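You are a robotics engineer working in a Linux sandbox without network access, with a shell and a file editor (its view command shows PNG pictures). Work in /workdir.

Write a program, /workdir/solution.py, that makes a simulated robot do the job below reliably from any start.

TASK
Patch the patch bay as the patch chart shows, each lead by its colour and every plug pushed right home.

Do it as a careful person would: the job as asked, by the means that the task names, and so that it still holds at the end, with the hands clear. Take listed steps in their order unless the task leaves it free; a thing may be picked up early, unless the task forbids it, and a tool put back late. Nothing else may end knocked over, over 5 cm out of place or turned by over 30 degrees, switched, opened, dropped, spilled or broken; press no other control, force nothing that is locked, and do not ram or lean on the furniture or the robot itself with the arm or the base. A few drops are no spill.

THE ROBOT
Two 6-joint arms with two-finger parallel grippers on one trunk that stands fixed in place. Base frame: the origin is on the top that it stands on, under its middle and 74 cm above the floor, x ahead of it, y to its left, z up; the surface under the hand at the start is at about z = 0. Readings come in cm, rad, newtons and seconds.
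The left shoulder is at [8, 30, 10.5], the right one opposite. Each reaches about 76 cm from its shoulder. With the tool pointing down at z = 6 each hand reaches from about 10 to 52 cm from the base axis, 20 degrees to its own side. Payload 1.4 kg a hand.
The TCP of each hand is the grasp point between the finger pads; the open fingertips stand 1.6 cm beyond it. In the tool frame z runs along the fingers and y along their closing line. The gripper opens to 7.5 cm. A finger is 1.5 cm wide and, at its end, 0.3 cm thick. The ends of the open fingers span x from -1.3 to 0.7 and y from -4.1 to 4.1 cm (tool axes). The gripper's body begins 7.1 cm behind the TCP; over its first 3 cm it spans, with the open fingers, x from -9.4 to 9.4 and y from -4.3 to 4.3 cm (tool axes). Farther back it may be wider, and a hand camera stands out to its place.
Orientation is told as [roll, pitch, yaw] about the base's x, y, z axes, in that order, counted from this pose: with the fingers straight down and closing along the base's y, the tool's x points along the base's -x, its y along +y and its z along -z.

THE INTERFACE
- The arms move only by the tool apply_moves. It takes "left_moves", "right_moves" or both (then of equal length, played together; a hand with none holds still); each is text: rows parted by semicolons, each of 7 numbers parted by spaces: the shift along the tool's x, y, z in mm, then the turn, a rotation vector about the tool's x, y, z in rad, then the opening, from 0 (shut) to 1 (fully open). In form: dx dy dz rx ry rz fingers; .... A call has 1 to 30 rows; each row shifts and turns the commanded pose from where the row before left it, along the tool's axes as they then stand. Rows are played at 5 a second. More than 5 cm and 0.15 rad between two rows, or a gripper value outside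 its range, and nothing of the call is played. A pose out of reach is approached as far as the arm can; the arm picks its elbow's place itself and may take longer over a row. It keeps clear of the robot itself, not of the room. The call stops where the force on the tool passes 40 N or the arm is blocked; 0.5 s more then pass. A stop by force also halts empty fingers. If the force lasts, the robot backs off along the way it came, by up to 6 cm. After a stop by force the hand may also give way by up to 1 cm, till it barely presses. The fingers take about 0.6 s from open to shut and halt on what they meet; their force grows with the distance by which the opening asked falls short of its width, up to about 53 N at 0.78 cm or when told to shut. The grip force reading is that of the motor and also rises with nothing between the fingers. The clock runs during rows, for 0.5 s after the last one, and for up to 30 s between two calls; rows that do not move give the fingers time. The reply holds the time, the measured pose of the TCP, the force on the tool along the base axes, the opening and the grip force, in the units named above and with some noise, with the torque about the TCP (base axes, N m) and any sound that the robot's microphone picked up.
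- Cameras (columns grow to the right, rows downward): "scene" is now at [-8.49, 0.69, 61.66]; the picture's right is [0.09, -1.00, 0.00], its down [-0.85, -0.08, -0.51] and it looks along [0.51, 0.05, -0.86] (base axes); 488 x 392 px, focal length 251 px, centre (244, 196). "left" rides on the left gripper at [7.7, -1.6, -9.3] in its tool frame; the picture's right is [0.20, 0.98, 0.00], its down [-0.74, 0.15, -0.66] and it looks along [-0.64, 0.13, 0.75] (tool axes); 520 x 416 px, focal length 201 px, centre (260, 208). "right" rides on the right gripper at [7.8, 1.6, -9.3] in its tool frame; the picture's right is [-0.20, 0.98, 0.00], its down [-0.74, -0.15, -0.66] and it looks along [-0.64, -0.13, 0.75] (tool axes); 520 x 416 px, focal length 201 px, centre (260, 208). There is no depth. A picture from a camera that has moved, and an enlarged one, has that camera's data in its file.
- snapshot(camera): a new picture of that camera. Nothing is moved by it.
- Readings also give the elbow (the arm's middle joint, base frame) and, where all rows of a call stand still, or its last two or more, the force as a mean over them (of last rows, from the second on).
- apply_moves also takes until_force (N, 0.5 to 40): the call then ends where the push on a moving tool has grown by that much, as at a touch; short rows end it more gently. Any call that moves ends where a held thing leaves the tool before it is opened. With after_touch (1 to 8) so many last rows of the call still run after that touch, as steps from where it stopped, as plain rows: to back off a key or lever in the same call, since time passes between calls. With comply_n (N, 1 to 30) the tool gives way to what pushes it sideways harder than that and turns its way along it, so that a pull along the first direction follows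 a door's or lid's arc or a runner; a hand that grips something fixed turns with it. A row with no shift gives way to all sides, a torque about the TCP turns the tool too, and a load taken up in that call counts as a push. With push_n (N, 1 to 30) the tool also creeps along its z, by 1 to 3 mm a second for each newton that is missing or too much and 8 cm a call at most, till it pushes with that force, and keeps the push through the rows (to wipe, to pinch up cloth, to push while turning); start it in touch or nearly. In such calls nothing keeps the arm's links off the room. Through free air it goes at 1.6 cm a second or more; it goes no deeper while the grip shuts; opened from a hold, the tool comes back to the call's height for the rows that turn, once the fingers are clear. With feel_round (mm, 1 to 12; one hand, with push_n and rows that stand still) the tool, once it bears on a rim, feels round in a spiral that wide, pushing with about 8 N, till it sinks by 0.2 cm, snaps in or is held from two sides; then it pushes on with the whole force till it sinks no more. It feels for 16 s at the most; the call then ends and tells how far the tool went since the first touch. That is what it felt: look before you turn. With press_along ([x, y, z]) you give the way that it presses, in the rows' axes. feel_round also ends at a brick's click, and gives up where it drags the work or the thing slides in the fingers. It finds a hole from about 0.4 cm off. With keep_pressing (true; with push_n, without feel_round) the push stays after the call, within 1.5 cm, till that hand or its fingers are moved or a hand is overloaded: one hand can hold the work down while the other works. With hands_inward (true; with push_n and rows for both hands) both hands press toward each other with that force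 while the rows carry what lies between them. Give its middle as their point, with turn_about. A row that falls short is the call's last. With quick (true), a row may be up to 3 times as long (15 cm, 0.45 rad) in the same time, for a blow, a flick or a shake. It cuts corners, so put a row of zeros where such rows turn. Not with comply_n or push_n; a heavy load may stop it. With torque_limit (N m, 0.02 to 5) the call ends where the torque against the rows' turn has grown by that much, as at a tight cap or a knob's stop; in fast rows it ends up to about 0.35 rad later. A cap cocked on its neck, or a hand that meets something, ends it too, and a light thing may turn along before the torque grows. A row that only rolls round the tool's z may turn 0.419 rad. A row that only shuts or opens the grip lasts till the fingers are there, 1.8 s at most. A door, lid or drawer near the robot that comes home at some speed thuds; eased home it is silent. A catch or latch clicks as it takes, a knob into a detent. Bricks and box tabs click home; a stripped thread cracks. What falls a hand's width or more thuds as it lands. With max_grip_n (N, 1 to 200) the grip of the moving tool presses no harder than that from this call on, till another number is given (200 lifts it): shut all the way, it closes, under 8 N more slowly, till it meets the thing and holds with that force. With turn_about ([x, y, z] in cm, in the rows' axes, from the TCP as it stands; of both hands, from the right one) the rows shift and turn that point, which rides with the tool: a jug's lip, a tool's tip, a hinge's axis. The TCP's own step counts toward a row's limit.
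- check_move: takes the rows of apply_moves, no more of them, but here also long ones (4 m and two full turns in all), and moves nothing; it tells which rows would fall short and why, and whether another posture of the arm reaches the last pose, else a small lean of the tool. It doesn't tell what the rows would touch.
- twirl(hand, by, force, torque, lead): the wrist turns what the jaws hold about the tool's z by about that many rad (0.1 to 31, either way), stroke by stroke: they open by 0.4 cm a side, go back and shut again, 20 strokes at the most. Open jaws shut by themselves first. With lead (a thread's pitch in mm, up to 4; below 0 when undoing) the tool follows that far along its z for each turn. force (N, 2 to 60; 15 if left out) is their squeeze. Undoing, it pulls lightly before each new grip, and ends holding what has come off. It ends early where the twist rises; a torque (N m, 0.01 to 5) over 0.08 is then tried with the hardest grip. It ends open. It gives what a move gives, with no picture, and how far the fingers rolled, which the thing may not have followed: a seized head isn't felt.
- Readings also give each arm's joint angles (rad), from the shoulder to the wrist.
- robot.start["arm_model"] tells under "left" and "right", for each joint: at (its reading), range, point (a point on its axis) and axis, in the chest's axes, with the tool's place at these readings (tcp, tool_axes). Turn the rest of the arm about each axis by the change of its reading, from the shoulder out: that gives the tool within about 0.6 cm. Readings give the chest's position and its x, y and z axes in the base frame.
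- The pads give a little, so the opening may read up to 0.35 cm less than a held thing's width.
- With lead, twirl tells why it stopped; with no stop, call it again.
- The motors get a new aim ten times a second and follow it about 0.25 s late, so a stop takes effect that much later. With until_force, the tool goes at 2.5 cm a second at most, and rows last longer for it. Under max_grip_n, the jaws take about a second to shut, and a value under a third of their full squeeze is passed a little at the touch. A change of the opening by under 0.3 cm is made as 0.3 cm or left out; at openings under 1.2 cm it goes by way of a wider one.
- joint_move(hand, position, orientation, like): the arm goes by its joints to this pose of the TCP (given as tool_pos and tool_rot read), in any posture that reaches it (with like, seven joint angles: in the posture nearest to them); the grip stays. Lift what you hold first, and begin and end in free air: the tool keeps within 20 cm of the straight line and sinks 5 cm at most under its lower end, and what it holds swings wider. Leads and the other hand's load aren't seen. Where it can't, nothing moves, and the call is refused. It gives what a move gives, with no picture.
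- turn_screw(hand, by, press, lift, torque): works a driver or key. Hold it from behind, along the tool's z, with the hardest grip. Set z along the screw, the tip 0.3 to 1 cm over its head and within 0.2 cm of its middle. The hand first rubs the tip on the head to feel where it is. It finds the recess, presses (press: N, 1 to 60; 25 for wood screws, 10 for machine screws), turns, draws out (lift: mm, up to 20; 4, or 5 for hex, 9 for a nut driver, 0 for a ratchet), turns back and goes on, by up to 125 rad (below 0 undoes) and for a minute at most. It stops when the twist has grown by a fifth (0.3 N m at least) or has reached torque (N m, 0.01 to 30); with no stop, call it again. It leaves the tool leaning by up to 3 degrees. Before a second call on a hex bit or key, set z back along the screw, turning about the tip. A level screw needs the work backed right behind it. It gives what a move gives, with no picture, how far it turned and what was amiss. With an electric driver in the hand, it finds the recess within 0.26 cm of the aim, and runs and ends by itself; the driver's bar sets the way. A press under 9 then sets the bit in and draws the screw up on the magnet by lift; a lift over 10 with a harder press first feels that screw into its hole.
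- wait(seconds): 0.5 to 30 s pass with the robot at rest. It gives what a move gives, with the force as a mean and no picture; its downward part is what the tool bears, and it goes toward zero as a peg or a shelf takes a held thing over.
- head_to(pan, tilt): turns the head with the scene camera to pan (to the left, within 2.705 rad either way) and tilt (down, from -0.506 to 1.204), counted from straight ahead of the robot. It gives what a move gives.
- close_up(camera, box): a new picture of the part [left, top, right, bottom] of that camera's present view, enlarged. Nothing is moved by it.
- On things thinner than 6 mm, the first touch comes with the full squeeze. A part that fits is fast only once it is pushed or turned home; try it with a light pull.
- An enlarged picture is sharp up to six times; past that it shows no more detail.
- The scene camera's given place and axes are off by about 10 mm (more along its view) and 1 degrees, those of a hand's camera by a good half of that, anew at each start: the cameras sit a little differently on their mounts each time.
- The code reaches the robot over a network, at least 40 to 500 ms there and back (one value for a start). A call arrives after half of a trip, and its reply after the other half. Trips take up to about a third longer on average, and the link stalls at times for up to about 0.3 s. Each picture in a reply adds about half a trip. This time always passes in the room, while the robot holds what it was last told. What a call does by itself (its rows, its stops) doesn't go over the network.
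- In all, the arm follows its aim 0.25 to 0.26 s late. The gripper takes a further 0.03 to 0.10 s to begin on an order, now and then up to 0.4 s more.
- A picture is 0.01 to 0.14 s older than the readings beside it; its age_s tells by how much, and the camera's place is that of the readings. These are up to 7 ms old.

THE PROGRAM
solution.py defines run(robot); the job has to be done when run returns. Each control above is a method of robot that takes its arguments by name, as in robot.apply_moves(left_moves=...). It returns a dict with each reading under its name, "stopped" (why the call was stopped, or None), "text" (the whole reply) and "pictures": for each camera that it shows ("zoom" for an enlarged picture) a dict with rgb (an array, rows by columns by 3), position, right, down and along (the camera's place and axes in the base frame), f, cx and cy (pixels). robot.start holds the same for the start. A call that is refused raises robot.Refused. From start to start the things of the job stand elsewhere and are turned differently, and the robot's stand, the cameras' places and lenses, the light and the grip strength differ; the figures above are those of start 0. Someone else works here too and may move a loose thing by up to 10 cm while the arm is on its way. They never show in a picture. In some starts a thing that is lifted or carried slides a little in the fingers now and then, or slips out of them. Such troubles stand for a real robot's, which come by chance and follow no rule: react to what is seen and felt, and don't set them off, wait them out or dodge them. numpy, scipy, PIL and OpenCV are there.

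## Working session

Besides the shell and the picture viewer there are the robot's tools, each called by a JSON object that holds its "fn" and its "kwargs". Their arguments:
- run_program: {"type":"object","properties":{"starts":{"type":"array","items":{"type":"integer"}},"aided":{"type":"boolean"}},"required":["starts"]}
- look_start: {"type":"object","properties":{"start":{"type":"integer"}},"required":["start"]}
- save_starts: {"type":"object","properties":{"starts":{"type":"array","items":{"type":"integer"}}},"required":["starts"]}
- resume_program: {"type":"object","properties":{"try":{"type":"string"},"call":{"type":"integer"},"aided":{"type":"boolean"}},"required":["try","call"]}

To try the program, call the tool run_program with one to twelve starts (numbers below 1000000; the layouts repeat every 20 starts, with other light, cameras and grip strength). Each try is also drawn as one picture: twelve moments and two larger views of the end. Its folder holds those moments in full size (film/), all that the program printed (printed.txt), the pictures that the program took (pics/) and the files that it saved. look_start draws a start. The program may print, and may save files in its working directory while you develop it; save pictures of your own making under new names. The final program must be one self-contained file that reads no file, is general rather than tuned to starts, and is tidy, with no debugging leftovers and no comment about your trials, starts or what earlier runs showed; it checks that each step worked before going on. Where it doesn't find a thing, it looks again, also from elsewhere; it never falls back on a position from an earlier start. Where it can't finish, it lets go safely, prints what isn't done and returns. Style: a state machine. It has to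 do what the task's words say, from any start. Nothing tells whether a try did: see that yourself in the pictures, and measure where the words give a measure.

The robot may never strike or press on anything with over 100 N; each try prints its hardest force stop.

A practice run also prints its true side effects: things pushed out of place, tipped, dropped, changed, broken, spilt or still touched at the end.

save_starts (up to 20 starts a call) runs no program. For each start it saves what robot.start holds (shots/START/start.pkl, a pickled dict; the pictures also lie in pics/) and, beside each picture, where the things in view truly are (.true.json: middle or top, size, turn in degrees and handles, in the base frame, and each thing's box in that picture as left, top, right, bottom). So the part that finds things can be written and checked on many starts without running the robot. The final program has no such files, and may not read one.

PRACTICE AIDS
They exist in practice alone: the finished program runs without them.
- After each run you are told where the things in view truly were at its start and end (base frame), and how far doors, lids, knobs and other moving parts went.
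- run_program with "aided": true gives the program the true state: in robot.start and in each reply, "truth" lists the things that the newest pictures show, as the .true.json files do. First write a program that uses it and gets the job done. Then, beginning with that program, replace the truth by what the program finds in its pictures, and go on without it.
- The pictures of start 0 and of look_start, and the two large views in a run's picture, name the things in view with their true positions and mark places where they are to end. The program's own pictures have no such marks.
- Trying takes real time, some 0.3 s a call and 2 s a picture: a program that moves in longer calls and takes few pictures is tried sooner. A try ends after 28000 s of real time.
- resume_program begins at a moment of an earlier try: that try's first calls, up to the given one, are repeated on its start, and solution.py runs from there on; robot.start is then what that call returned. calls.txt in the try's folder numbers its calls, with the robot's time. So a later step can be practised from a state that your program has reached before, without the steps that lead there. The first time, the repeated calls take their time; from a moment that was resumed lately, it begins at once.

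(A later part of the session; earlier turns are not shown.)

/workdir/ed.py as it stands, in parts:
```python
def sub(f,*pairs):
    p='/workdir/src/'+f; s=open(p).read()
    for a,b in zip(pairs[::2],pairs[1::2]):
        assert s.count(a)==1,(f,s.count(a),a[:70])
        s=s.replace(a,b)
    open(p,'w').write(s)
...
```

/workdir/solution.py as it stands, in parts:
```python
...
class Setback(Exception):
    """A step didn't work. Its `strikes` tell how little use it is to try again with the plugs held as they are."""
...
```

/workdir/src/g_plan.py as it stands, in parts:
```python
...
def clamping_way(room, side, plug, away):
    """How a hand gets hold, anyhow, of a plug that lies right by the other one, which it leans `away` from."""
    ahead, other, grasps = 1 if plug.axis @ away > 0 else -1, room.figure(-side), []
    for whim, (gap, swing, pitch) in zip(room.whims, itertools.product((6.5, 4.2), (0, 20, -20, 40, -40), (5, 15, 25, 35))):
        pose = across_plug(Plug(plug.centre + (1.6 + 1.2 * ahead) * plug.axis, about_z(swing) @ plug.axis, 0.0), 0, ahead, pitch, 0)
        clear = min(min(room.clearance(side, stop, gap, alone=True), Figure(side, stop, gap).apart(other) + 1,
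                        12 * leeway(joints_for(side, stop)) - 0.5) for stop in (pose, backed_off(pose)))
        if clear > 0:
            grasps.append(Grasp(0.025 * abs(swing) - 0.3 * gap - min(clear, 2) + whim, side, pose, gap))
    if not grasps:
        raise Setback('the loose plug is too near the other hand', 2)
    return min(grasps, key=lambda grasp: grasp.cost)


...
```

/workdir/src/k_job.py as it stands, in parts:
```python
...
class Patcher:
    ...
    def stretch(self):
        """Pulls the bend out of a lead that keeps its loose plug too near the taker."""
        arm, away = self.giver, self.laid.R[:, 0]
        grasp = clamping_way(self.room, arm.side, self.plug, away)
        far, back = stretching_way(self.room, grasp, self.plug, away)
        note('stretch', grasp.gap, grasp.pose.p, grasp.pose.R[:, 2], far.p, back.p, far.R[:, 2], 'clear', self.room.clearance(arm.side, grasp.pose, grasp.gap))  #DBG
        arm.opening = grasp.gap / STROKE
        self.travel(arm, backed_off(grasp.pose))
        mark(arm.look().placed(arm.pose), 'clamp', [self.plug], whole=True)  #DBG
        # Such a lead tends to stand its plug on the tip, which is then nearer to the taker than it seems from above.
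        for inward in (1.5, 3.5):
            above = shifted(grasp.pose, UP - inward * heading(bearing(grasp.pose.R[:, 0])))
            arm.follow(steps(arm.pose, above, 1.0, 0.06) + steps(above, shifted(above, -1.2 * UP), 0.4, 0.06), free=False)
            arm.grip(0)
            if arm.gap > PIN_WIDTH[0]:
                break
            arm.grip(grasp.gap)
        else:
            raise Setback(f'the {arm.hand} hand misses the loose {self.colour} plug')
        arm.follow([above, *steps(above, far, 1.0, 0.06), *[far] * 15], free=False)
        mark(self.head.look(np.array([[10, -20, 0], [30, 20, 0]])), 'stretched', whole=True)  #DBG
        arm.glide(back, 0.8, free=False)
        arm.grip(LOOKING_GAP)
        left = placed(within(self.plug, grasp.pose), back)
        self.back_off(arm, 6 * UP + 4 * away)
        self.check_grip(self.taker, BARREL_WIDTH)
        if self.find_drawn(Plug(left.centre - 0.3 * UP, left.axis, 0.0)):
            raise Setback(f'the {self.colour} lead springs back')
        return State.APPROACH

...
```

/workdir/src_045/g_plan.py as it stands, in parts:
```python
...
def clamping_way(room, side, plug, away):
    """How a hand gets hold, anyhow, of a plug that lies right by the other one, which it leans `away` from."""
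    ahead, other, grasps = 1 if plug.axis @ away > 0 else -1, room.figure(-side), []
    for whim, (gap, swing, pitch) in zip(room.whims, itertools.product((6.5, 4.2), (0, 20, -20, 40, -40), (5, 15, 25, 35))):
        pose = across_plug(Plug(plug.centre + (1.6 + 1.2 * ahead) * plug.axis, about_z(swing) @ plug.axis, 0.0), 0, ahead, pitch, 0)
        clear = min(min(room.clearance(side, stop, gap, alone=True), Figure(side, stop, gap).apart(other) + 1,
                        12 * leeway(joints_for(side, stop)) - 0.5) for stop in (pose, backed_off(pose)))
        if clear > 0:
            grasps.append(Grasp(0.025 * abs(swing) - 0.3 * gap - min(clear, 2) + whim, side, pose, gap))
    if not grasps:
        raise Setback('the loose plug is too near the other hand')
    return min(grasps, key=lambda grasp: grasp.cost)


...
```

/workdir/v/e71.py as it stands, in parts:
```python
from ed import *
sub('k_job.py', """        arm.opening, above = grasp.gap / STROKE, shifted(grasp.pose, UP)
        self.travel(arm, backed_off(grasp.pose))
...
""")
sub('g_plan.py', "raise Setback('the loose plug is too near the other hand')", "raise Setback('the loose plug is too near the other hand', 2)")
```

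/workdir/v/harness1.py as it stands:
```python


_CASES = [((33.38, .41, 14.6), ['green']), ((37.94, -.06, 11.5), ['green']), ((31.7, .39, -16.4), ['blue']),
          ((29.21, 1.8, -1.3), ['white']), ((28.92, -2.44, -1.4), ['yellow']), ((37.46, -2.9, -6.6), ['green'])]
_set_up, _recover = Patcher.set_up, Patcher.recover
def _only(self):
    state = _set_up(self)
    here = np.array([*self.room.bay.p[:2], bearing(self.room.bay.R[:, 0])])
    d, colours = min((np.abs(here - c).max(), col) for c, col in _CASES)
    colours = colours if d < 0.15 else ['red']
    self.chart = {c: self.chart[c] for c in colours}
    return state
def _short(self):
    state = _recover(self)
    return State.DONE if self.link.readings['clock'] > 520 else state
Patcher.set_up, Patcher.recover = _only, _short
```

View /workdir/v/a.png

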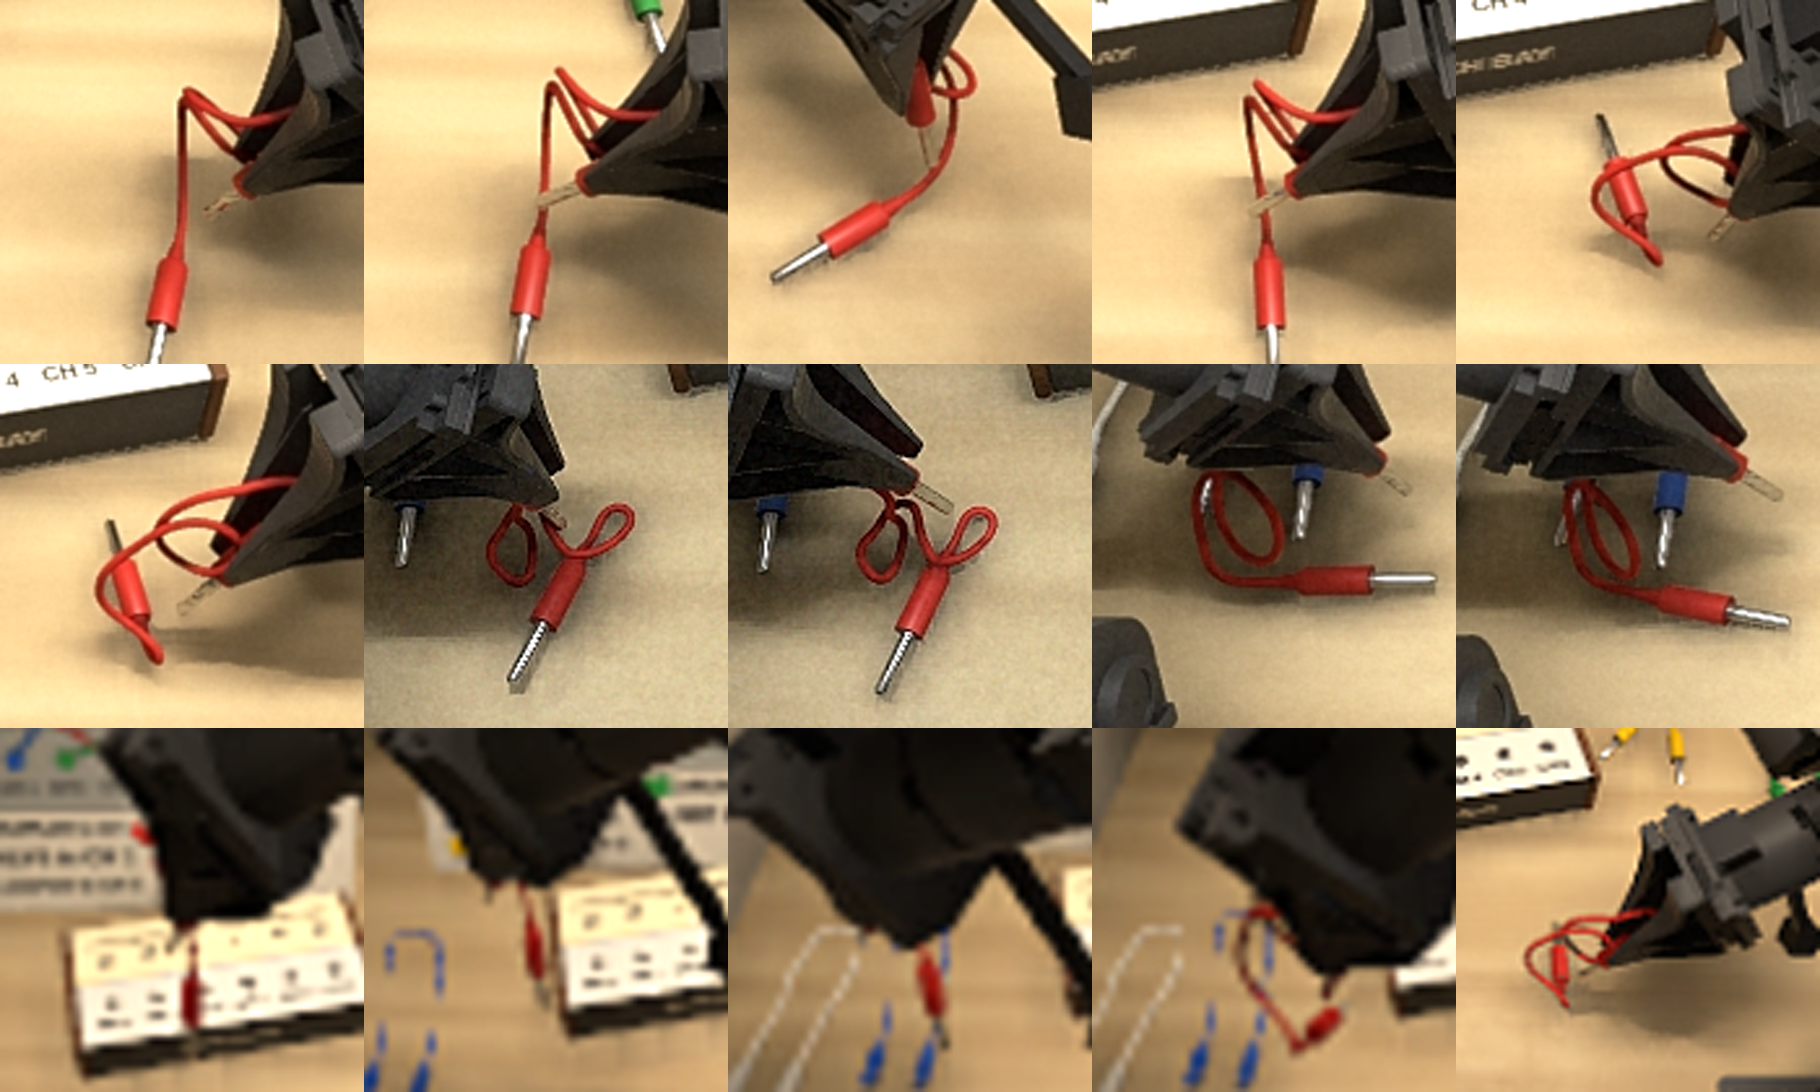

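```bash
cd /workdir && cat > v/e73.py <<'E'
from ed import *
sub('g_plan.py', "raise Setback('the loose plug is too near the other hand', 2)", "raise Setback('the loose plug is too near the other hand')")
sub('k_job.py', "raise Setback(f'the {self.colour} lead springs back')", "raise Setback(f'the {self.colour} lead springs back', 0)")
E
PYTHONPATH=. python3 v/e73.py && sed -i 's/> 520/> 480/' v/harness1.py && ./build.sh v/harness1.py && grep -n "def stretch" -A 32 solution.py | sed -n 18,70p
```

```text
1389-def waiting_pose(room, arm, poses):
1390-    """Where a hand waits with a lead's second pin while the other takes the first plug to these poses."""
1391-    other = room.arms[-arm.side]
1392-    figures = [Figure(other.side, pose, LETTING_GAP, other.load) for pose in poses]
1393-    rears = np.array([rear(placed(other.load, pose)) for pose in poses])
1394-    ways = [(0.0, arm.pose)]
1395-    for angle, distance, z, pitch in itertools.product(range(75, 181, 15), range(14, 31, 2), (12, 15, 18), (0, 25, 50)):
1396-        place = rears[-1] * [1, 1, 0] + distance * heading(arm.side * angle) + z * UP
1397-        ways.append((0.015 * abs(angle - 120) + 0.01 * abs(pitch - 25) + 0.1 * abs(z - 13),
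1398-                     Pose(place, tool_axes(arm.side * (angle - 180), pitch))))
1399-    spans = [np.linalg.norm(rear(placed(arm.load, pose)) - rears, axis=1).max() for _, pose in ways]
1400-    for k in np.argsort([cost + 0.25 * abs(span - TETHER + 2) for (cost, _), span in zip(ways, spans)]):
1401-        pose = ways[k][1]
1402-        if (spans[k] < TETHER + 2 and leeway(joints_for(arm.side, pose)) > 0.1
1403-                and room.clearance(arm.side, pose, PIN_GAP, arm.load, 6.0, alone=True) > 2
1404-                and all(figure.apart(Figure(arm.side, pose, PIN_GAP, arm.load)) > 3 for figure in figures)):
--
2323:    def stretch(self):
2324-        """Pulls the bend out of a lead that keeps its loose plug too near the taker."""
2325-        arm, away = self.giver, self.laid.R[:, 0]
2326-        grasp = clamping_way(self.room, arm.side, self.plug, away)
2327-        far, back = stretching_way(self.room, grasp, self.plug, away)
2328-        note('stretch', grasp.gap, grasp.pose.p, grasp.pose.R[:, 2], far.p, back.p, far.R[:, 2], 'clear', self.room.clearance(arm.side, grasp.pose, grasp.gap))  #DBG
2329-        arm.opening = grasp.gap / STROKE
2330-        self.travel(arm, backed_off(grasp.pose))
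2331-        mark(arm.look().placed(arm.pose), 'clamp', [self.plug], whole=True)  #DBG
2332-        # Such a lead tends to stand its plug on the tip, which is then nearer to the taker than it seems from above.
2333-        for inward in (1.5, 3.5):
2334-            above = shifted(grasp.pose, UP - inward * heading(bearing(grasp.pose.R[:, 0])))
2335-            arm.follow(steps(arm.pose, above, 1.0, 0.06) + steps(above, shifted(above, -1.2 * UP), 0.4, 0.06), free=False)
2336-            arm.grip(0)
2337-            if arm.gap > PIN_WIDTH[0]:
2338-                break
2339-            arm.grip(grasp.gap)
2340-        else:
2341-            raise Setback(f'the {arm.hand} hand misses the loose {self.colour} plug')
2342-        arm.follow([above, *steps(above, far, 1.0, 0.06), *[far] * 15], free=False)
2343-        mark(self.head.look(np.array([[10, -20, 0], [30, 20, 0]])), 'stretched', whole=True)  #DBG
2344-        arm.glide(back, 0.8, free=False)
2345-        arm.grip(LOOKING_GAP)
2346-        left = placed(within(self.plug, grasp.pose), back)
2347-        self.back_off(arm, 6 * UP + 4 * away)
2348-        self.check_grip(self.taker, BARREL_WIDTH)
2349-        if self.find_drawn(Plug(left.centre - 0.3 * UP, left.axis, 0.0)):
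2350-            raise Setback(f'the {self.colour} lead springs back', 0)
2351-        return State.APPROACH
2352-
2353-    # -- plugging in
2354-
2355-    def find_jack(self):
```

{"fn": "run_program", "kwargs": {"starts": [108,168,228,248,268,288]}}

```text
start 108: the program ran to its end; ended at 471 s after 275 calls; force stops 1, the hardest at 67 N; side effects: none; picture: runs/046_start108/film.png
truly, at the start (base frame, cm): red lead middle [46.2, 27.2, 0.6]; red plug middle [39.2, 26.7, 0.7], turned -83.0 degrees; red plug middle [39.7, 22.4, 0.7], turned -83.0 degrees; blue lead middle [33.8, 29.0, 0.3]; blue plug middle [22.6, 30.2, 0.7], turned -92.0 degrees; blue plug middle [22.4, 25.8, 0.7], turned -92.0 degrees; yellow lead middle [50.9, -23.9, 0.6]; yellow plug middle [41.9, -17.2, 0.8], turned 48.0 degrees; yellow plug middle [39.7, -22.4, 0.7], turned 86.0 degrees; green lead middle [45.0, -32.7, 0.3]; green plug middle [33.4, -31.0, 0.7], turned -88.0 degrees; green plug middle [33.8, -35.4, 0.7], turned -88.0 degrees; white lead middle [32.2, 37.8, 0.3]; tailpiece middle [43.1, -39.0, 0.7], turned -90.0 degrees; guitar bridge middle [30.5, -39.0, 0.7], turned -90.0 degrees; pickup ring middle [42.7, -45.3, 0.5], turned -90.0 degrees
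truly, at the end (base frame, cm): red lead middle [35.5, 7.3, 9.4]; red plug middle [34.5, 2.8, 6.4], turned -84.0 degrees; red plug middle [37.8, 11.6, 6.4], turned 50.0 degrees; blue lead middle [34.1, 29.0, 0.3]; blue plug middle [23.2, 30.2, 0.7], turned -93.0 degrees; blue plug middle [22.3, 25.7, 0.7], turned -87.0 degrees; yellow lead middle [50.9, -23.9, 0.6]; yellow plug middle [41.9, -17.2, 0.8], turned 48.0 degrees; yellow plug middle [39.7, -22.4, 0.7], turned 86.0 degrees; green lead middle [45.0, -32.7, 0.3]; green plug middle [33.4, -31.0, 0.7], turned -88.0 degrees; green plug middle [33.8, -35.4, 0.7], turned -88.0 degrees; white lead middle [32.2, 37.8, 0.3]; white plug middle [21.2, 41.4, 0.7], turned -97.0 degrees; white plug middle [20.6, 37.1, 0.7], turned -97.0 degrees; guitar bridge middle [30.5, -39.0, 0.7], turned -90.0 degrees
Chart (back jack, front jack): {'red': (1, 3), 'blue': (2, 1), 'yellow': (3, 5), 'green': (5, 2), 'white': (6, 4)}
APPROACH: the red plug lies where the right hand cannot take it
APPROACH: the red plug lies where the right hand cannot take it
APPROACH: the red plug lies where the right hand cannot take it
STRETCH: the right hand misses the loose red plug
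All leads are patched.

start 168: the program ran to its end; ended at 304 s after 192 calls; force stops 1, the hardest at 40 N; side effects: none; picture: runs/046_start168/film.png
truly, at the start (base frame, cm): red lead middle [46.2, 27.2, 0.6]; red plug middle [39.2, 26.7, 0.7], turned -83.0 degrees; red plug middle [39.7, 22.4, 0.7], turned -83.0 degrees; blue lead middle [33.8, 29.0, 0.3]; blue plug middle [22.6, 30.2, 0.7], turned -92.0 degrees; blue plug middle [22.4, 25.8, 0.7], turned -92.0 degrees; yellow lead middle [50.9, -23.9, 0.6]; yellow plug middle [41.9, -17.2, 0.8], turned 48.0 degrees; yellow plug middle [39.7, -22.4, 0.7], turned 86.0 degrees; green lead middle [45.0, -32.7, 0.3]; green plug middle [33.4, -31.0, 0.7], turned -88.0 degrees; green plug middle [33.8, -35.4, 0.7], turned -88.0 degrees; white lead middle [32.2, 37.8, 0.3]; tailpiece middle [43.1, -39.0, 0.7], turned -90.0 degrees; guitar bridge middle [30.5, -39.0, 0.7], turned -90.0 degrees; pickup ring middle [42.7, -45.3, 0.5], turned -90.0 degrees
truly, at the end (base frame, cm): red lead middle [39.5, 7.5, 9.8]; red plug middle [34.5, 2.8, 6.4], turned 169.0 degrees; red plug middle [37.8, 11.6, 6.4], turned 64.0 degrees; blue lead middle [33.9, 28.8, 0.3]; blue plug middle [22.8, 30.2, 0.7], turned -93.0 degrees; blue plug middle [22.3, 25.8, 0.7], turned -89.0 degrees; yellow lead middle [50.9, -23.9, 0.6]; yellow plug middle [41.9, -17.2, 0.8], turned 48.0 degrees; yellow plug middle [39.7, -22.4, 0.7], turned 86.0 degrees; green lead middle [45.0, -32.7, 0.3]; green plug middle [33.4, -31.0, 0.7], turned -88.0 degrees; green plug middle [33.8, -35.4, 0.7], turned -88.0 degrees; white lead middle [32.2, 37.8, 0.3]; white plug middle [21.2, 41.4, 0.7], turned -97.0 degrees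; white plug middle [20.6, 37.1, 0.7], turned -97.0 degrees; guitar bridge middle [30.5, -39.0, 0.7], turned -90.0 degrees
Chart (back jack, front jack): {'red': (1, 3), 'blue': (2, 1), 'yellow': (3, 5), 'green': (5, 2), 'white': (6, 4)}
PICK: the red plug lies where the right hand cannot take it
All leads are patched.

start 228: the program ran to its end; ended at 266 s after 157 calls; force stops 0; side effects: none; picture: runs/046_start228/film.png
truly, at the start (base frame, cm): red lead middle [46.2, 27.2, 0.6]; red plug middle [39.2, 26.7, 0.7], turned -83.0 degrees; red plug middle [39.7, 22.4, 0.7], turned -83.0 degrees; blue lead middle [33.8, 29.0, 0.3]; blue plug middle [22.6, 30.2, 0.7], turned -92.0 degrees; blue plug middle [22.4, 25.8, 0.7], turned -92.0 degrees; yellow lead middle [50.9, -23.9, 0.6]; yellow plug middle [41.9, -17.2, 0.8], turned 48.0 degrees; yellow plug middle [39.7, -22.4, 0.7], turned 86.0 degrees; green lead middle [45.0, -32.7, 0.3]; green plug middle [33.4, -31.0, 0.7], turned -88.0 degrees; green plug middle [33.8, -35.4, 0.7], turned -88.0 degrees; white lead middle [32.2, 37.8, 0.3]; tailpiece middle [43.1, -39.0, 0.7], turned -90.0 degrees; guitar bridge middle [30.5, -39.0, 0.7], turned -90.0 degrees; pickup ring middle [42.7, -45.3, 0.5], turned -90.0 degrees
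truly, at the end (base frame, cm): red lead middle [38.2, 7.8, 10.3]; red plug middle [34.5, 2.8, 6.4], turned 106.0 degrees; red plug middle [37.8, 11.6, 6.4], turned -132.0 degrees; blue lead middle [33.8, 28.8, 0.3]; blue plug middle [22.6, 30.2, 0.7], turned -92.0 degrees; blue plug middle [22.4, 25.8, 0.7], turned -93.0 degrees; yellow lead middle [50.9, -23.9, 0.6]; yellow plug middle [41.9, -17.2, 0.8], turned 48.0 degrees; yellow plug middle [39.7, -22.4, 0.7], turned 86.0 degrees; green lead middle [45.0, -32.7, 0.3]; green plug middle [33.4, -31.0, 0.7], turned -88.0 degrees; green plug middle [33.8, -35.4, 0.7], turned -88.0 degrees; white lead middle [32.2, 37.8, 0.3]; white plug middle [21.2, 41.4, 0.7], turned -97.0 degrees; white plug middle [20.6, 37.1, 0.7], turned -97.0 degrees; guitar bridge middle [30.5, -39.0, 0.7], turned -90.0 degrees
Chart (back jack, front jack): {'red': (1, 3), 'blue': (2, 1), 'yellow': (3, 5), 'green': (5, 2), 'white': (6, 4)}
All leads are patched.

start 248: the program ran to its end; ended at 255 s after 159 calls; force stops 0; side effects: none; picture: runs/046_start248/film.png
truly, at the start (base frame, cm): red lead middle [46.2, 27.2, 0.6]; red plug middle [39.2, 26.7, 0.7], turned -83.0 degrees; red plug middle [39.7, 22.4, 0.7], turned -83.0 degrees; blue lead middle [33.8, 29.0, 0.3]; blue plug middle [22.6, 30.2, 0.7], turned -92.0 degrees; blue plug middle [22.4, 25.8, 0.7], turned -92.0 degrees; yellow lead middle [50.9, -23.9, 0.6]; yellow plug middle [41.9, -17.2, 0.8], turned 48.0 degrees; yellow plug middle [39.7, -22.4, 0.7], turned 86.0 degrees; green lead middle [45.0, -32.7, 0.3]; green plug middle [33.4, -31.0, 0.7], turned -88.0 degrees; green plug middle [33.8, -35.4, 0.7], turned -88.0 degrees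; white lead middle [32.2, 37.8, 0.3]; white plug middle [20.6, 37.1, 0.7], turned -97.0 degrees; tailpiece middle [43.1, -39.0, 0.7], turned -90.0 degrees; guitar bridge middle [30.5, -39.0, 0.7], turned -90.0 degrees
truly, at the end (base frame, cm): red lead middle [37.7, 7.3, 10.1]; red plug middle [34.5, 2.8, 6.4], turned 125.0 degrees; red plug middle [37.8, 11.7, 6.4], turned -125.0 degrees; blue lead middle [33.8, 28.7, 0.3]; blue plug middle [22.6, 30.2, 0.7], turned -92.0 degrees; blue plug middle [22.3, 25.8, 0.7], turned -95.0 degrees; yellow lead middle [50.9, -23.9, 0.6]; yellow plug middle [41.9, -17.2, 0.8], turned 48.0 degrees; yellow plug middle [39.7, -22.4, 0.7], turned 86.0 degrees; green lead middle [45.0, -32.7, 0.3]; green plug middle [33.4, -31.0, 0.7], turned -88.0 degrees; green plug middle [33.8, -35.4, 0.7], turned -88.0 degrees; white lead middle [32.2, 37.8, 0.3]; white plug middle [21.2, 41.4, 0.7], turned -97.0 degrees; white plug middle [20.6, 37.1, 0.7], turned -97.0 degrees; guitar bridge middle [30.5, -39.0, 0.7], turned -90.0 degrees
Chart (back jack, front jack): {'red': (1, 3), 'blue': (2, 1), 'yellow': (3, 5), 'green': (5, 2), 'white': (6, 4)}
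All leads are patched.

start 268: the program ran to its end; ended at 307 s after 163 calls; force stops 0; side effects: none; picture: runs/046_start268/film.png
truly, at the start (base frame, cm): red lead middle [46.2, 27.2, 0.6]; red plug middle [39.2, 26.7, 0.7], turned -83.0 degrees; red plug middle [39.7, 22.4, 0.7], turned -83.0 degrees; blue lead middle [33.8, 29.0, 0.3]; blue plug middle [22.6, 30.2, 0.7], turned -92.0 degrees; blue plug middle [22.4, 25.8, 0.7], turned -92.0 degrees; yellow lead middle [50.9, -23.9, 0.6]; yellow plug middle [41.9, -17.2, 0.8], turned 48.0 degrees; yellow plug middle [39.7, -22.4, 0.7], turned 86.0 degrees; green lead middle [45.0, -32.7, 0.3]; green plug middle [33.4, -31.0, 0.7], turned -88.0 degrees; green plug middle [33.8, -35.4, 0.7], turned -88.0 degrees; white lead middle [32.2, 37.8, 0.3]; white plug middle [20.6, 37.1, 0.7], turned -97.0 degrees; tailpiece middle [43.1, -39.0, 0.7], turned -90.0 degrees; guitar bridge middle [30.5, -39.0, 0.7], turned -90.0 degrees
truly, at the end (base frame, cm): red lead middle [39.6, 7.7, 9.5]; red plug middle [34.5, 2.8, 6.4], turned 68.0 degrees; red plug middle [37.8, 11.6, 6.4], turned -149.0 degrees; blue lead middle [34.0, 28.7, 0.3]; blue plug middle [22.6, 30.2, 0.7], turned -92.0 degrees; blue plug middle [22.7, 25.8, 0.7], turned -94.0 degrees; yellow lead middle [50.9, -23.9, 0.6]; yellow plug middle [41.9, -17.2, 0.8], turned 48.0 degrees; yellow plug middle [39.7, -22.4, 0.7], turned 86.0 degrees; green lead middle [45.0, -32.7, 0.3]; green plug middle [33.4, -31.0, 0.7], turned -88.0 degrees; green plug middle [33.8, -35.4, 0.7], turned -88.0 degrees; white lead middle [32.2, 37.8, 0.3]; white plug middle [21.2, 41.4, 0.7], turned -97.0 degrees; white plug middle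 [20.6, 37.1, 0.7], turned -97.0 degrees; guitar bridge middle [30.5, -39.0, 0.7], turned -90.0 degrees
Chart (back jack, front jack): {'red': (1, 3), 'blue': (2, 1), 'yellow': (3, 5), 'green': (5, 2), 'white': (6, 4)}
STRETCH: the loose plug is too near the other hand
All leads are patched.

start 288: the program ran to its end; ended at 616 s after 387 calls; force stops 1, the hardest at 40 N; side effects: none; picture: runs/046_start288/film.png
truly, at the start (base frame, cm): red lead middle [46.2, 27.2, 0.6]; red plug middle [39.2, 26.7, 0.7], turned -83.0 degrees; red plug middle [39.7, 22.4, 0.7], turned -83.0 degrees; blue lead middle [33.8, 29.0, 0.3]; blue plug middle [22.6, 30.2, 0.7], turned -92.0 degrees; blue plug middle [22.4, 25.8, 0.7], turned -92.0 degrees; yellow lead middle [50.9, -23.9, 0.6]; yellow plug middle [41.9, -17.2, 0.8], turned 48.0 degrees; yellow plug middle [39.7, -22.4, 0.7], turned 86.0 degrees; green lead middle [45.0, -32.7, 0.3]; green plug middle [33.4, -31.0, 0.7], turned -88.0 degrees; green plug middle [33.8, -35.4, 0.7], turned -88.0 degrees; white lead middle [32.2, 37.8, 0.3]; white plug middle [20.6, 37.1, 0.7], turned -97.0 degrees; tailpiece middle [43.1, -39.0, 0.7], turned -90.0 degrees; guitar bridge middle [30.5, -39.0, 0.7], turned -90.0 degrees
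truly, at the end (base frame, cm): red lead middle [37.8, 8.3, 9.7]; red plug middle [34.5, 2.8, 6.4], turned 116.0 degrees; red plug middle [37.8, 11.6, 6.4], turned -144.0 degrees; blue lead middle [33.7, 28.5, 0.3]; blue plug middle [22.6, 27.9, 0.7], turned -83.0 degrees; blue plug middle [22.3, 25.7, 0.7], turned -91.0 degrees; yellow lead middle [50.9, -23.9, 0.6]; yellow plug middle [41.9, -17.2, 0.8], turned 48.0 degrees; yellow plug middle [39.7, -22.4, 0.7], turned 86.0 degrees; green lead middle [45.0, -32.7, 0.3]; green plug middle [33.4, -31.0, 0.7], turned -88.0 degrees; green plug middle [33.8, -35.4, 0.7], turned -88.0 degrees; white lead middle [32.1, 38.2, 0.3]; white plug middle [21.2, 41.4, 0.7], turned -97.0 degrees; white plug middle [21.0, 39.9, 0.7], turned -110.0 degrees; guitar bridge middle [30.5, -39.0, 0.7], turned -90.0 degrees
Chart (back jack, front jack): {'red': (1, 3), 'blue': (2, 1), 'yellow': (3, 5), 'green': (5, 2), 'white': (6, 4)}
TAKE: the left hand doesn't get round the red plug
TAKE: a move was cut short: stopped in row 3 (left hand): the force on the tool passed its limit at 40 N (the readings are from after the stop); the commanded pose is now the measured one
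STRETCH: the right hand misses the loose red plug
AIM: the red plug isn't to be seen in the fingers
AIM: the red plug isn't to be seen in the fingers
AIM: the red plug isn't to be seen in the fingers
AIM: the red plug isn't to be seen in the fingers
AIM: the red plug isn't to be seen in the fingers
RECOVER: a move was cut short: stopped in row 9 (right hand): the held thing left the tool; the commanded pose is now the measured one
RECOVER: a move was cut short: out of reach
RECOVER: a move was cut short: out of reach
All leads are patched.
```

```bash
cd /workdir; grep -n "67 N" -B12 -A10 runs/046_start108/log.txt | cut -c1-220; echo; grep -n "67 N" runs/046_start108/calls.txt | cut -c1-300; echo ======; grep -n "isn't to be seen" runs/046_start288/log.txt | head -1; python3 sm.py 046 | cut -c1-420
```

```text
332-  mv 399.0 l [22.81 11.38 14.91] lag [-0.05 -0.16 -0.32] F [ 3 -1  2] gap 7.49
333-sight (0.87 0.89 0.76 0.89) [ 0.52  0.15 -0.69] [-0.03 -0.33 -0.94] (49 60 73 81 85 79 64 58 55)
334-  pic 62 offer
335-offer [-2.98  0.79  4.74] [ 0.46 -0.06  0.88]
336-  mv 402.1 l [24.3   8.95 14.13] lag [ 0.31 -0.49  0.08] F [-2  3 -3] gap 4.99
337-sight (0.92 0.92 0.92 0.93) [-0.01 -0.11 -0.16] [-0.03 -0.35 -0.94] (58 63 68 79 88 88 73 65 61)
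338-  pic 63 offer
339-offer [-1.5   0.13  2.42] [ 0.44 -0.    0.9 ]
340-  mv 404.9 l [25.19  6.79 13.95] lag [ 0.36 -0.36  0.17] F [-1  4 -2] gap 4.99
341-sight (0.94 0.94 0.94 0.94) [-0.12  0.09 -0.02] [-0.03 -0.35 -0.94] (54 61 68 84 94 89 68 61 50)
342-  pic 64 offer
343-offer [ 0.16 -0.06  0.61] [ 0.43 -0.    0.9 ]
344:  mv 408.2 l [24.99  6.72 13.91] lag [ 0.51 -0.24  0.09] F [ 1 -1  1] gap 2.11 stops so far: 1, the hardest at 67 N stopped in row 1 (left hand): the force on the tool passed its limit at 67 N (the readings are from 
345-NOTE gap 2.11
346:  mv 409.6 l [25.09  6.84 13.9 ] lag [-0.1  -0.12  0.01] F [0 0 0] gap 4.99 stops so far: 1, the hardest at 67 N
347:  mv 411.3 l [22.84 11.19 14.73] lag [-0.19  0.37 -0.31] F [ 1 -3  2] gap 4.99 stops so far: 1, the hardest at 67 N
348:  mv 414.8 l [24.21 11.57 13.49] lag [ 0.03  0.1  -0.08] F [2 0 1] gap 7.49 stops so far: 1, the hardest at 67 N
349-sight (0.84 0.81 0.57 0.84) [ 0.05  0.12 -0.14] [-0.06 -0.33 -0.94] (62 54 54 59 62 61 45 42 47)
350-  pic 65 offer
351-offer [-3.34  0.22  3.96] [ 0.45 -0.05  0.89]
352:  mv 417.8 l [24.62  8.84 13.35] lag [ 0.34 -0.09  0.19] F [-2  2 -1] gap 2.85 stops so far: 1, the hardest at 67 N
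353-sight (0.85 0.85 0.84 0.68) [-0.21 -0.05 -0.05] [-0.03 -0.36 -0.93] (48 60 61 67 69 69 53 50 43)
354-  pic 66 offer
355-offer [-1.49 -0.18  1.96] [0.41 0.03 0.91]
356:  mv 420.8 l [24.59  6.75 13.5 ] lag [ 0.33 -0.26  0.21] F [-2  2 -1] gap 2.85 stops so far: 1, the hardest at 67 N
357-sight (0.88 0.88 0.88 0.88) [-0.08  0.33  0.13] [-0.04 -0.38 -0.93] (46 53 62 75 82 81 70 56 47)
358-  pic 67 offer
359-offer [ 0.2  -0.04  0.23] [0.41 0.   0.91]
360:  mv 423.2 l [24.55  7.06 13.82] lag [-0.3   0.29 -0.02] F [ 2 -3  2] gap 2.85 stops so far: 1, the hardest at 67 N
361-sight (0.87 0.87 0.83 0.87) [0.14 0.12 0.06] [-0.06 -0.3  -0.95] (44 52 58 70 80 80 72 58 54)
362-  pic 68 offer
363-offer [0.25 0.14 0.54] [ 0.5  -0.01  0.87]
364:  mv 425.7 l [24.58  7.07 13.8 ] lag [-0.33  0.28 -0.  ] F [ 2 -4  2] gap 1.25 stops so far: 1, the hardest at 67 N
365:  mv 427.1 r [23.73  5.74 11.58] lag [-0.09  0.14 -0.35] F [1 0 0] gap 2.50 stops so far: 1, the hardest at 67 N
366:  mv 428.8 r [23.86 -1.42 12.98] lag [-0.3  -0.12 -0.54] F [2 5 0] gap 2.50 stops so far: 1, the hardest at 67 N
367:  mv 434.8 r [ 25.5  -30.13  32.42] lag [ 0.37  0.14 -0.4 ] F [-1  1  1] gap 2.50 stops so far: 1, the hardest at 67 N
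368-follow 0.81 stayed
369-  pic 69 held
370-held [0.34 0.01 0.48] [22.27  0.64] tip [2.08 0.06 4.74] 0.99 (77 91 96 88 70 59 51 43)
371-===== AIM red (0 0) 434.80
372:  mv 438.9 l [28.83  5.54 17.71] lag [ 0.15 -0.03  0.11] F [-3  4 -4] gap 1.25 stops so far: 1, the hardest at 67 N
373-follow 0.99 stayed
374-  pic 70 held
375-held [0.29 0.02 0.56] [22.39  0.6 ] tip [2.04 0.07 4.82] 0.73 (73 89 96 86 70 60 51 46)
376-search 3 17.20 23.20 12.90 [ 0.06 -0.36  0.36] [-0.8  -1.33 -0.  ]
377-  pic 71 panel
378:  mv 442.8 l [34.72  1.96 17.99] lag [ 0.18  0.12 -0.11] F [-4  2 -3] gap 1.25 stops so far: 1, the hardest at 67 N
379-follow 0.99 stayed
380-  pic 72 held
381-held unclear 0.91 0.96
382-===== ENTER red (1 2) 442.80
383-follow 0.99 stayed
384-  pic 73 jack
385-jack True 12.70 0.25 tip [-0.28 -0.29  6.79] root [-0.25 -0.29  9.79] skew [ 0.81  1.33 -0.  ]
386:  mv 446.1 l [34.88  2.16 13.31] lag [0.02 0.15 0.32] F [ 5 -6  2] gap 1.25 stops so far: 1, the hardest at 67 N
387-follow 0.97 stayed
388-  pic 74 held
389-held unclear 0.92 0.96
390-follow 0.96 stayed
391-  pic 75 jack
392-jack True 8.90 0.17 tip [-0.07  0.05  1.99] root [-0.05  0.03  4.99] skew [0.94 1.48 0.  ]
393:  mv 448.7 l [34.88  2.02 11.98] lag [0.02 0.21 0.27] F [ 4 -4  2] gap 1.25 stops so far: 1, the hardest at 67 N
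394-follow 0.97 stayed
395-  pic 76 jack
396-jack True 7.70 0.12 tip [ 0.09 -0.1   0.69] root [ 0.07 -0.08  3.69] skew [ 0.82  1.41 -0.  ]
397:  mv 451.4 l [34.87  2.09 10.23] lag [-0.11  0.05 -0.71] F [0 0 2] gap 1.25 stops so far: 1, the hardest at 67 N
398-follow 0.97 stayed
399-  pic 77 jack
400-jack True 15.90 0.09 tip [ 0.1  -0.03 -0.97] root [ 0.09 -0.02  2.03] skew [ 0.84  1.38 -0.  ]
401-===== PRESS red (1 2) 451.40
402:  mv 455.6 l [34.69  2.18  8.91] lag [-2.59  2.43 -3.98] F [ 1 -3 15] gap 1.25 stops so far: 1, the hardest at 67 N
403-follow 0.15 0.99 0.94 [-0.09  0.01  0.04] MOVED
404-  pic 78 jack
405-jack True 15.00 0.25 tip [ 0.12  0.05 -2.08] root [ 0.09 -0.02  0.91] skew [0.79 0.88 0.  ]
406-press 14  1.18 2.02
407:  mv 459.9 l [34.56  2.24  7.8 ] lag [-3.51  3.41 -5.11] F [ 1 -3 18] gap 1.25 heard: snap stops so far: 1, the hardest at 67 N
408-follow 0.71 stayed
409-  pic 79 jack
410-jack True 14.00 0.17 tip [ 0.13  0.01 -3.12] root [ 0.09 -0.04 -0.12] skew [0.56 0.57 0.  ]
411-press 18 snap 2.22 3.05
412-===== RELEASE red (1 2) 459.90
413:  mv 462.4 l [34.77  2.12  8.09] lag [-0.21  0.12 -0.29] F [-2  2 -1] gap 1.25 stops so far: 1, the hardest at 67 N
414:  mv 463.5 l [34.8   1.95  8.25] lag [-0.24  0.29 -0.45] F [0 0 0] gap 2.46 stops so far: 1, the hardest at 67 N
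415-follow 0.27 0.86 0.82 [0.13 0.14 0.08] MOVED
416-  pic 80 jack
417-jack True 12.30 0.04 tip [ 0.15 -0.01 -3.12] root [ 0.11 -0.03 -0.12] skew [0.86 1.4  0.  ]
418-released 3.03
419:  mv 466.6 l [33.84  2.58 15.01] lag [-0.23 -0.09  0.72] F [ 0  1 -2] gap 2.46 stops so far: 1, the hardest at 67 N
420-===== SURVEY red (1 2) 466.60
421:  mv 470.9 l [25.6  29.88 32.07] lag [ 0.27  0.11 -0.05] F [ 1 -3  2] gap 2.46 stops so far: 1, the hardest at 67 N
422-scene bay [38.44  1.34  5.8 ] 12.00 20.60
423-  pic 81 bay

======
286:SETBACK AIM the red plug isn't to be seen in the fingers
## 046_start108
 t14 #6 red SH
 t47 #11 red OF TA <gap 1.91> DR
 t132 #24 red !!#25 APPROACH the red plug lies where the right hand cannot take it DR
 t169 #28 red !!#29 APPROACH the red plug lies where the right hand cannot take it DR
 t213 #34 red !!#35 APPROACH the red plug lies where the right hand cannot take it DR !!#40 STRETCH the right hand misses the loose red plug DR
 t342 #49 red AI00#54 EN.... PR 14:1.92 18s:3.01 OK 3.02 OF TA <gap 2.11> AI12#73 EN.... PR 14:2.02 18s:3.05 OK 3.03
 seated 2
## 046_start168
 t14 #6 red SH
 t47 #11 red OF TA <gap 0.38> DR
 t130 #24 red !!#26 PICK the red plug lies where the right hand cannot take it DR
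 t180 #29 red AI00#36 EN.... PR 14:1.91 18s:3.00 OK 3.00 OF TA AI12#52 EN.... PR 14:2.03 18s:3.03 OK 3.04
 seated 2
## 046_start228
 t16 #6 red OF TA DR
 t132 #21 red AI12#26 EN.... PR 14:1.97 18s:3.00 OK 3.01 OF TA AI00#41 EN..... PR 14:2.00 18s:3.01 OK 3.04
 seated 2
## 046_start248
 t15 #6 red OF TA DR
 t119 #20 red AI12#25 EN.... PR 14:2.02 18s:3.00 OK 3.02 OF TA AI00#40 EN....... PR 14:1.95 18s:3.01 OK 2.98
 seated 2
## 046_start268
 t17 #6 red OF TA DR !!#15 STRETCH the loose plug is too near the other hand DR
 t164 #24 red AI12#29 EN..... PR 14:2.11 18s:3.00 OK 3.01 OF TA AI00#45 EN.... PR 14:2.30 18s:3.02 OK 3.00
 seated 2
## 046_start288
 t14 #6 red SH
 t46 #11 red OF TA <gap 1.77> <stalled> <stalled> !!#25 TAKE the left hand doesn't get round the red plug OF TA !!#35 TAKE a move was cut short: stopped in row 3 (left hand): the force on the tool passed its li DR !!#40 STRETCH the right hand misses the loose red plug DR
 t293 #49 red AI !!#53 AIM the red plug isn't to be seen in the fingers AI !!#56 AIM the red plug isn't to be seen in the fingers AI !!#59 AIM the red plug isn't to be seen in the fingers AI !!#62 AIM the red plug isn't to be seen in the fingers AI !!#65 AIM the red plug isn't to be seen in the fingers <recover lay_down a move was cut short: stopped in row 9 (right hand> <recover lay_down a move was cut short: out of
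 t386 #69 red SH
 t431 #76 red OF TA DR
 t500 #84 red AI00#89 EN..... PR 14:2.01 18s:3.02 OK 3.04 OF TA AI12#105 EN.... PR 14:2.00 18s:3.02 OK 3.02
 seated 2
```

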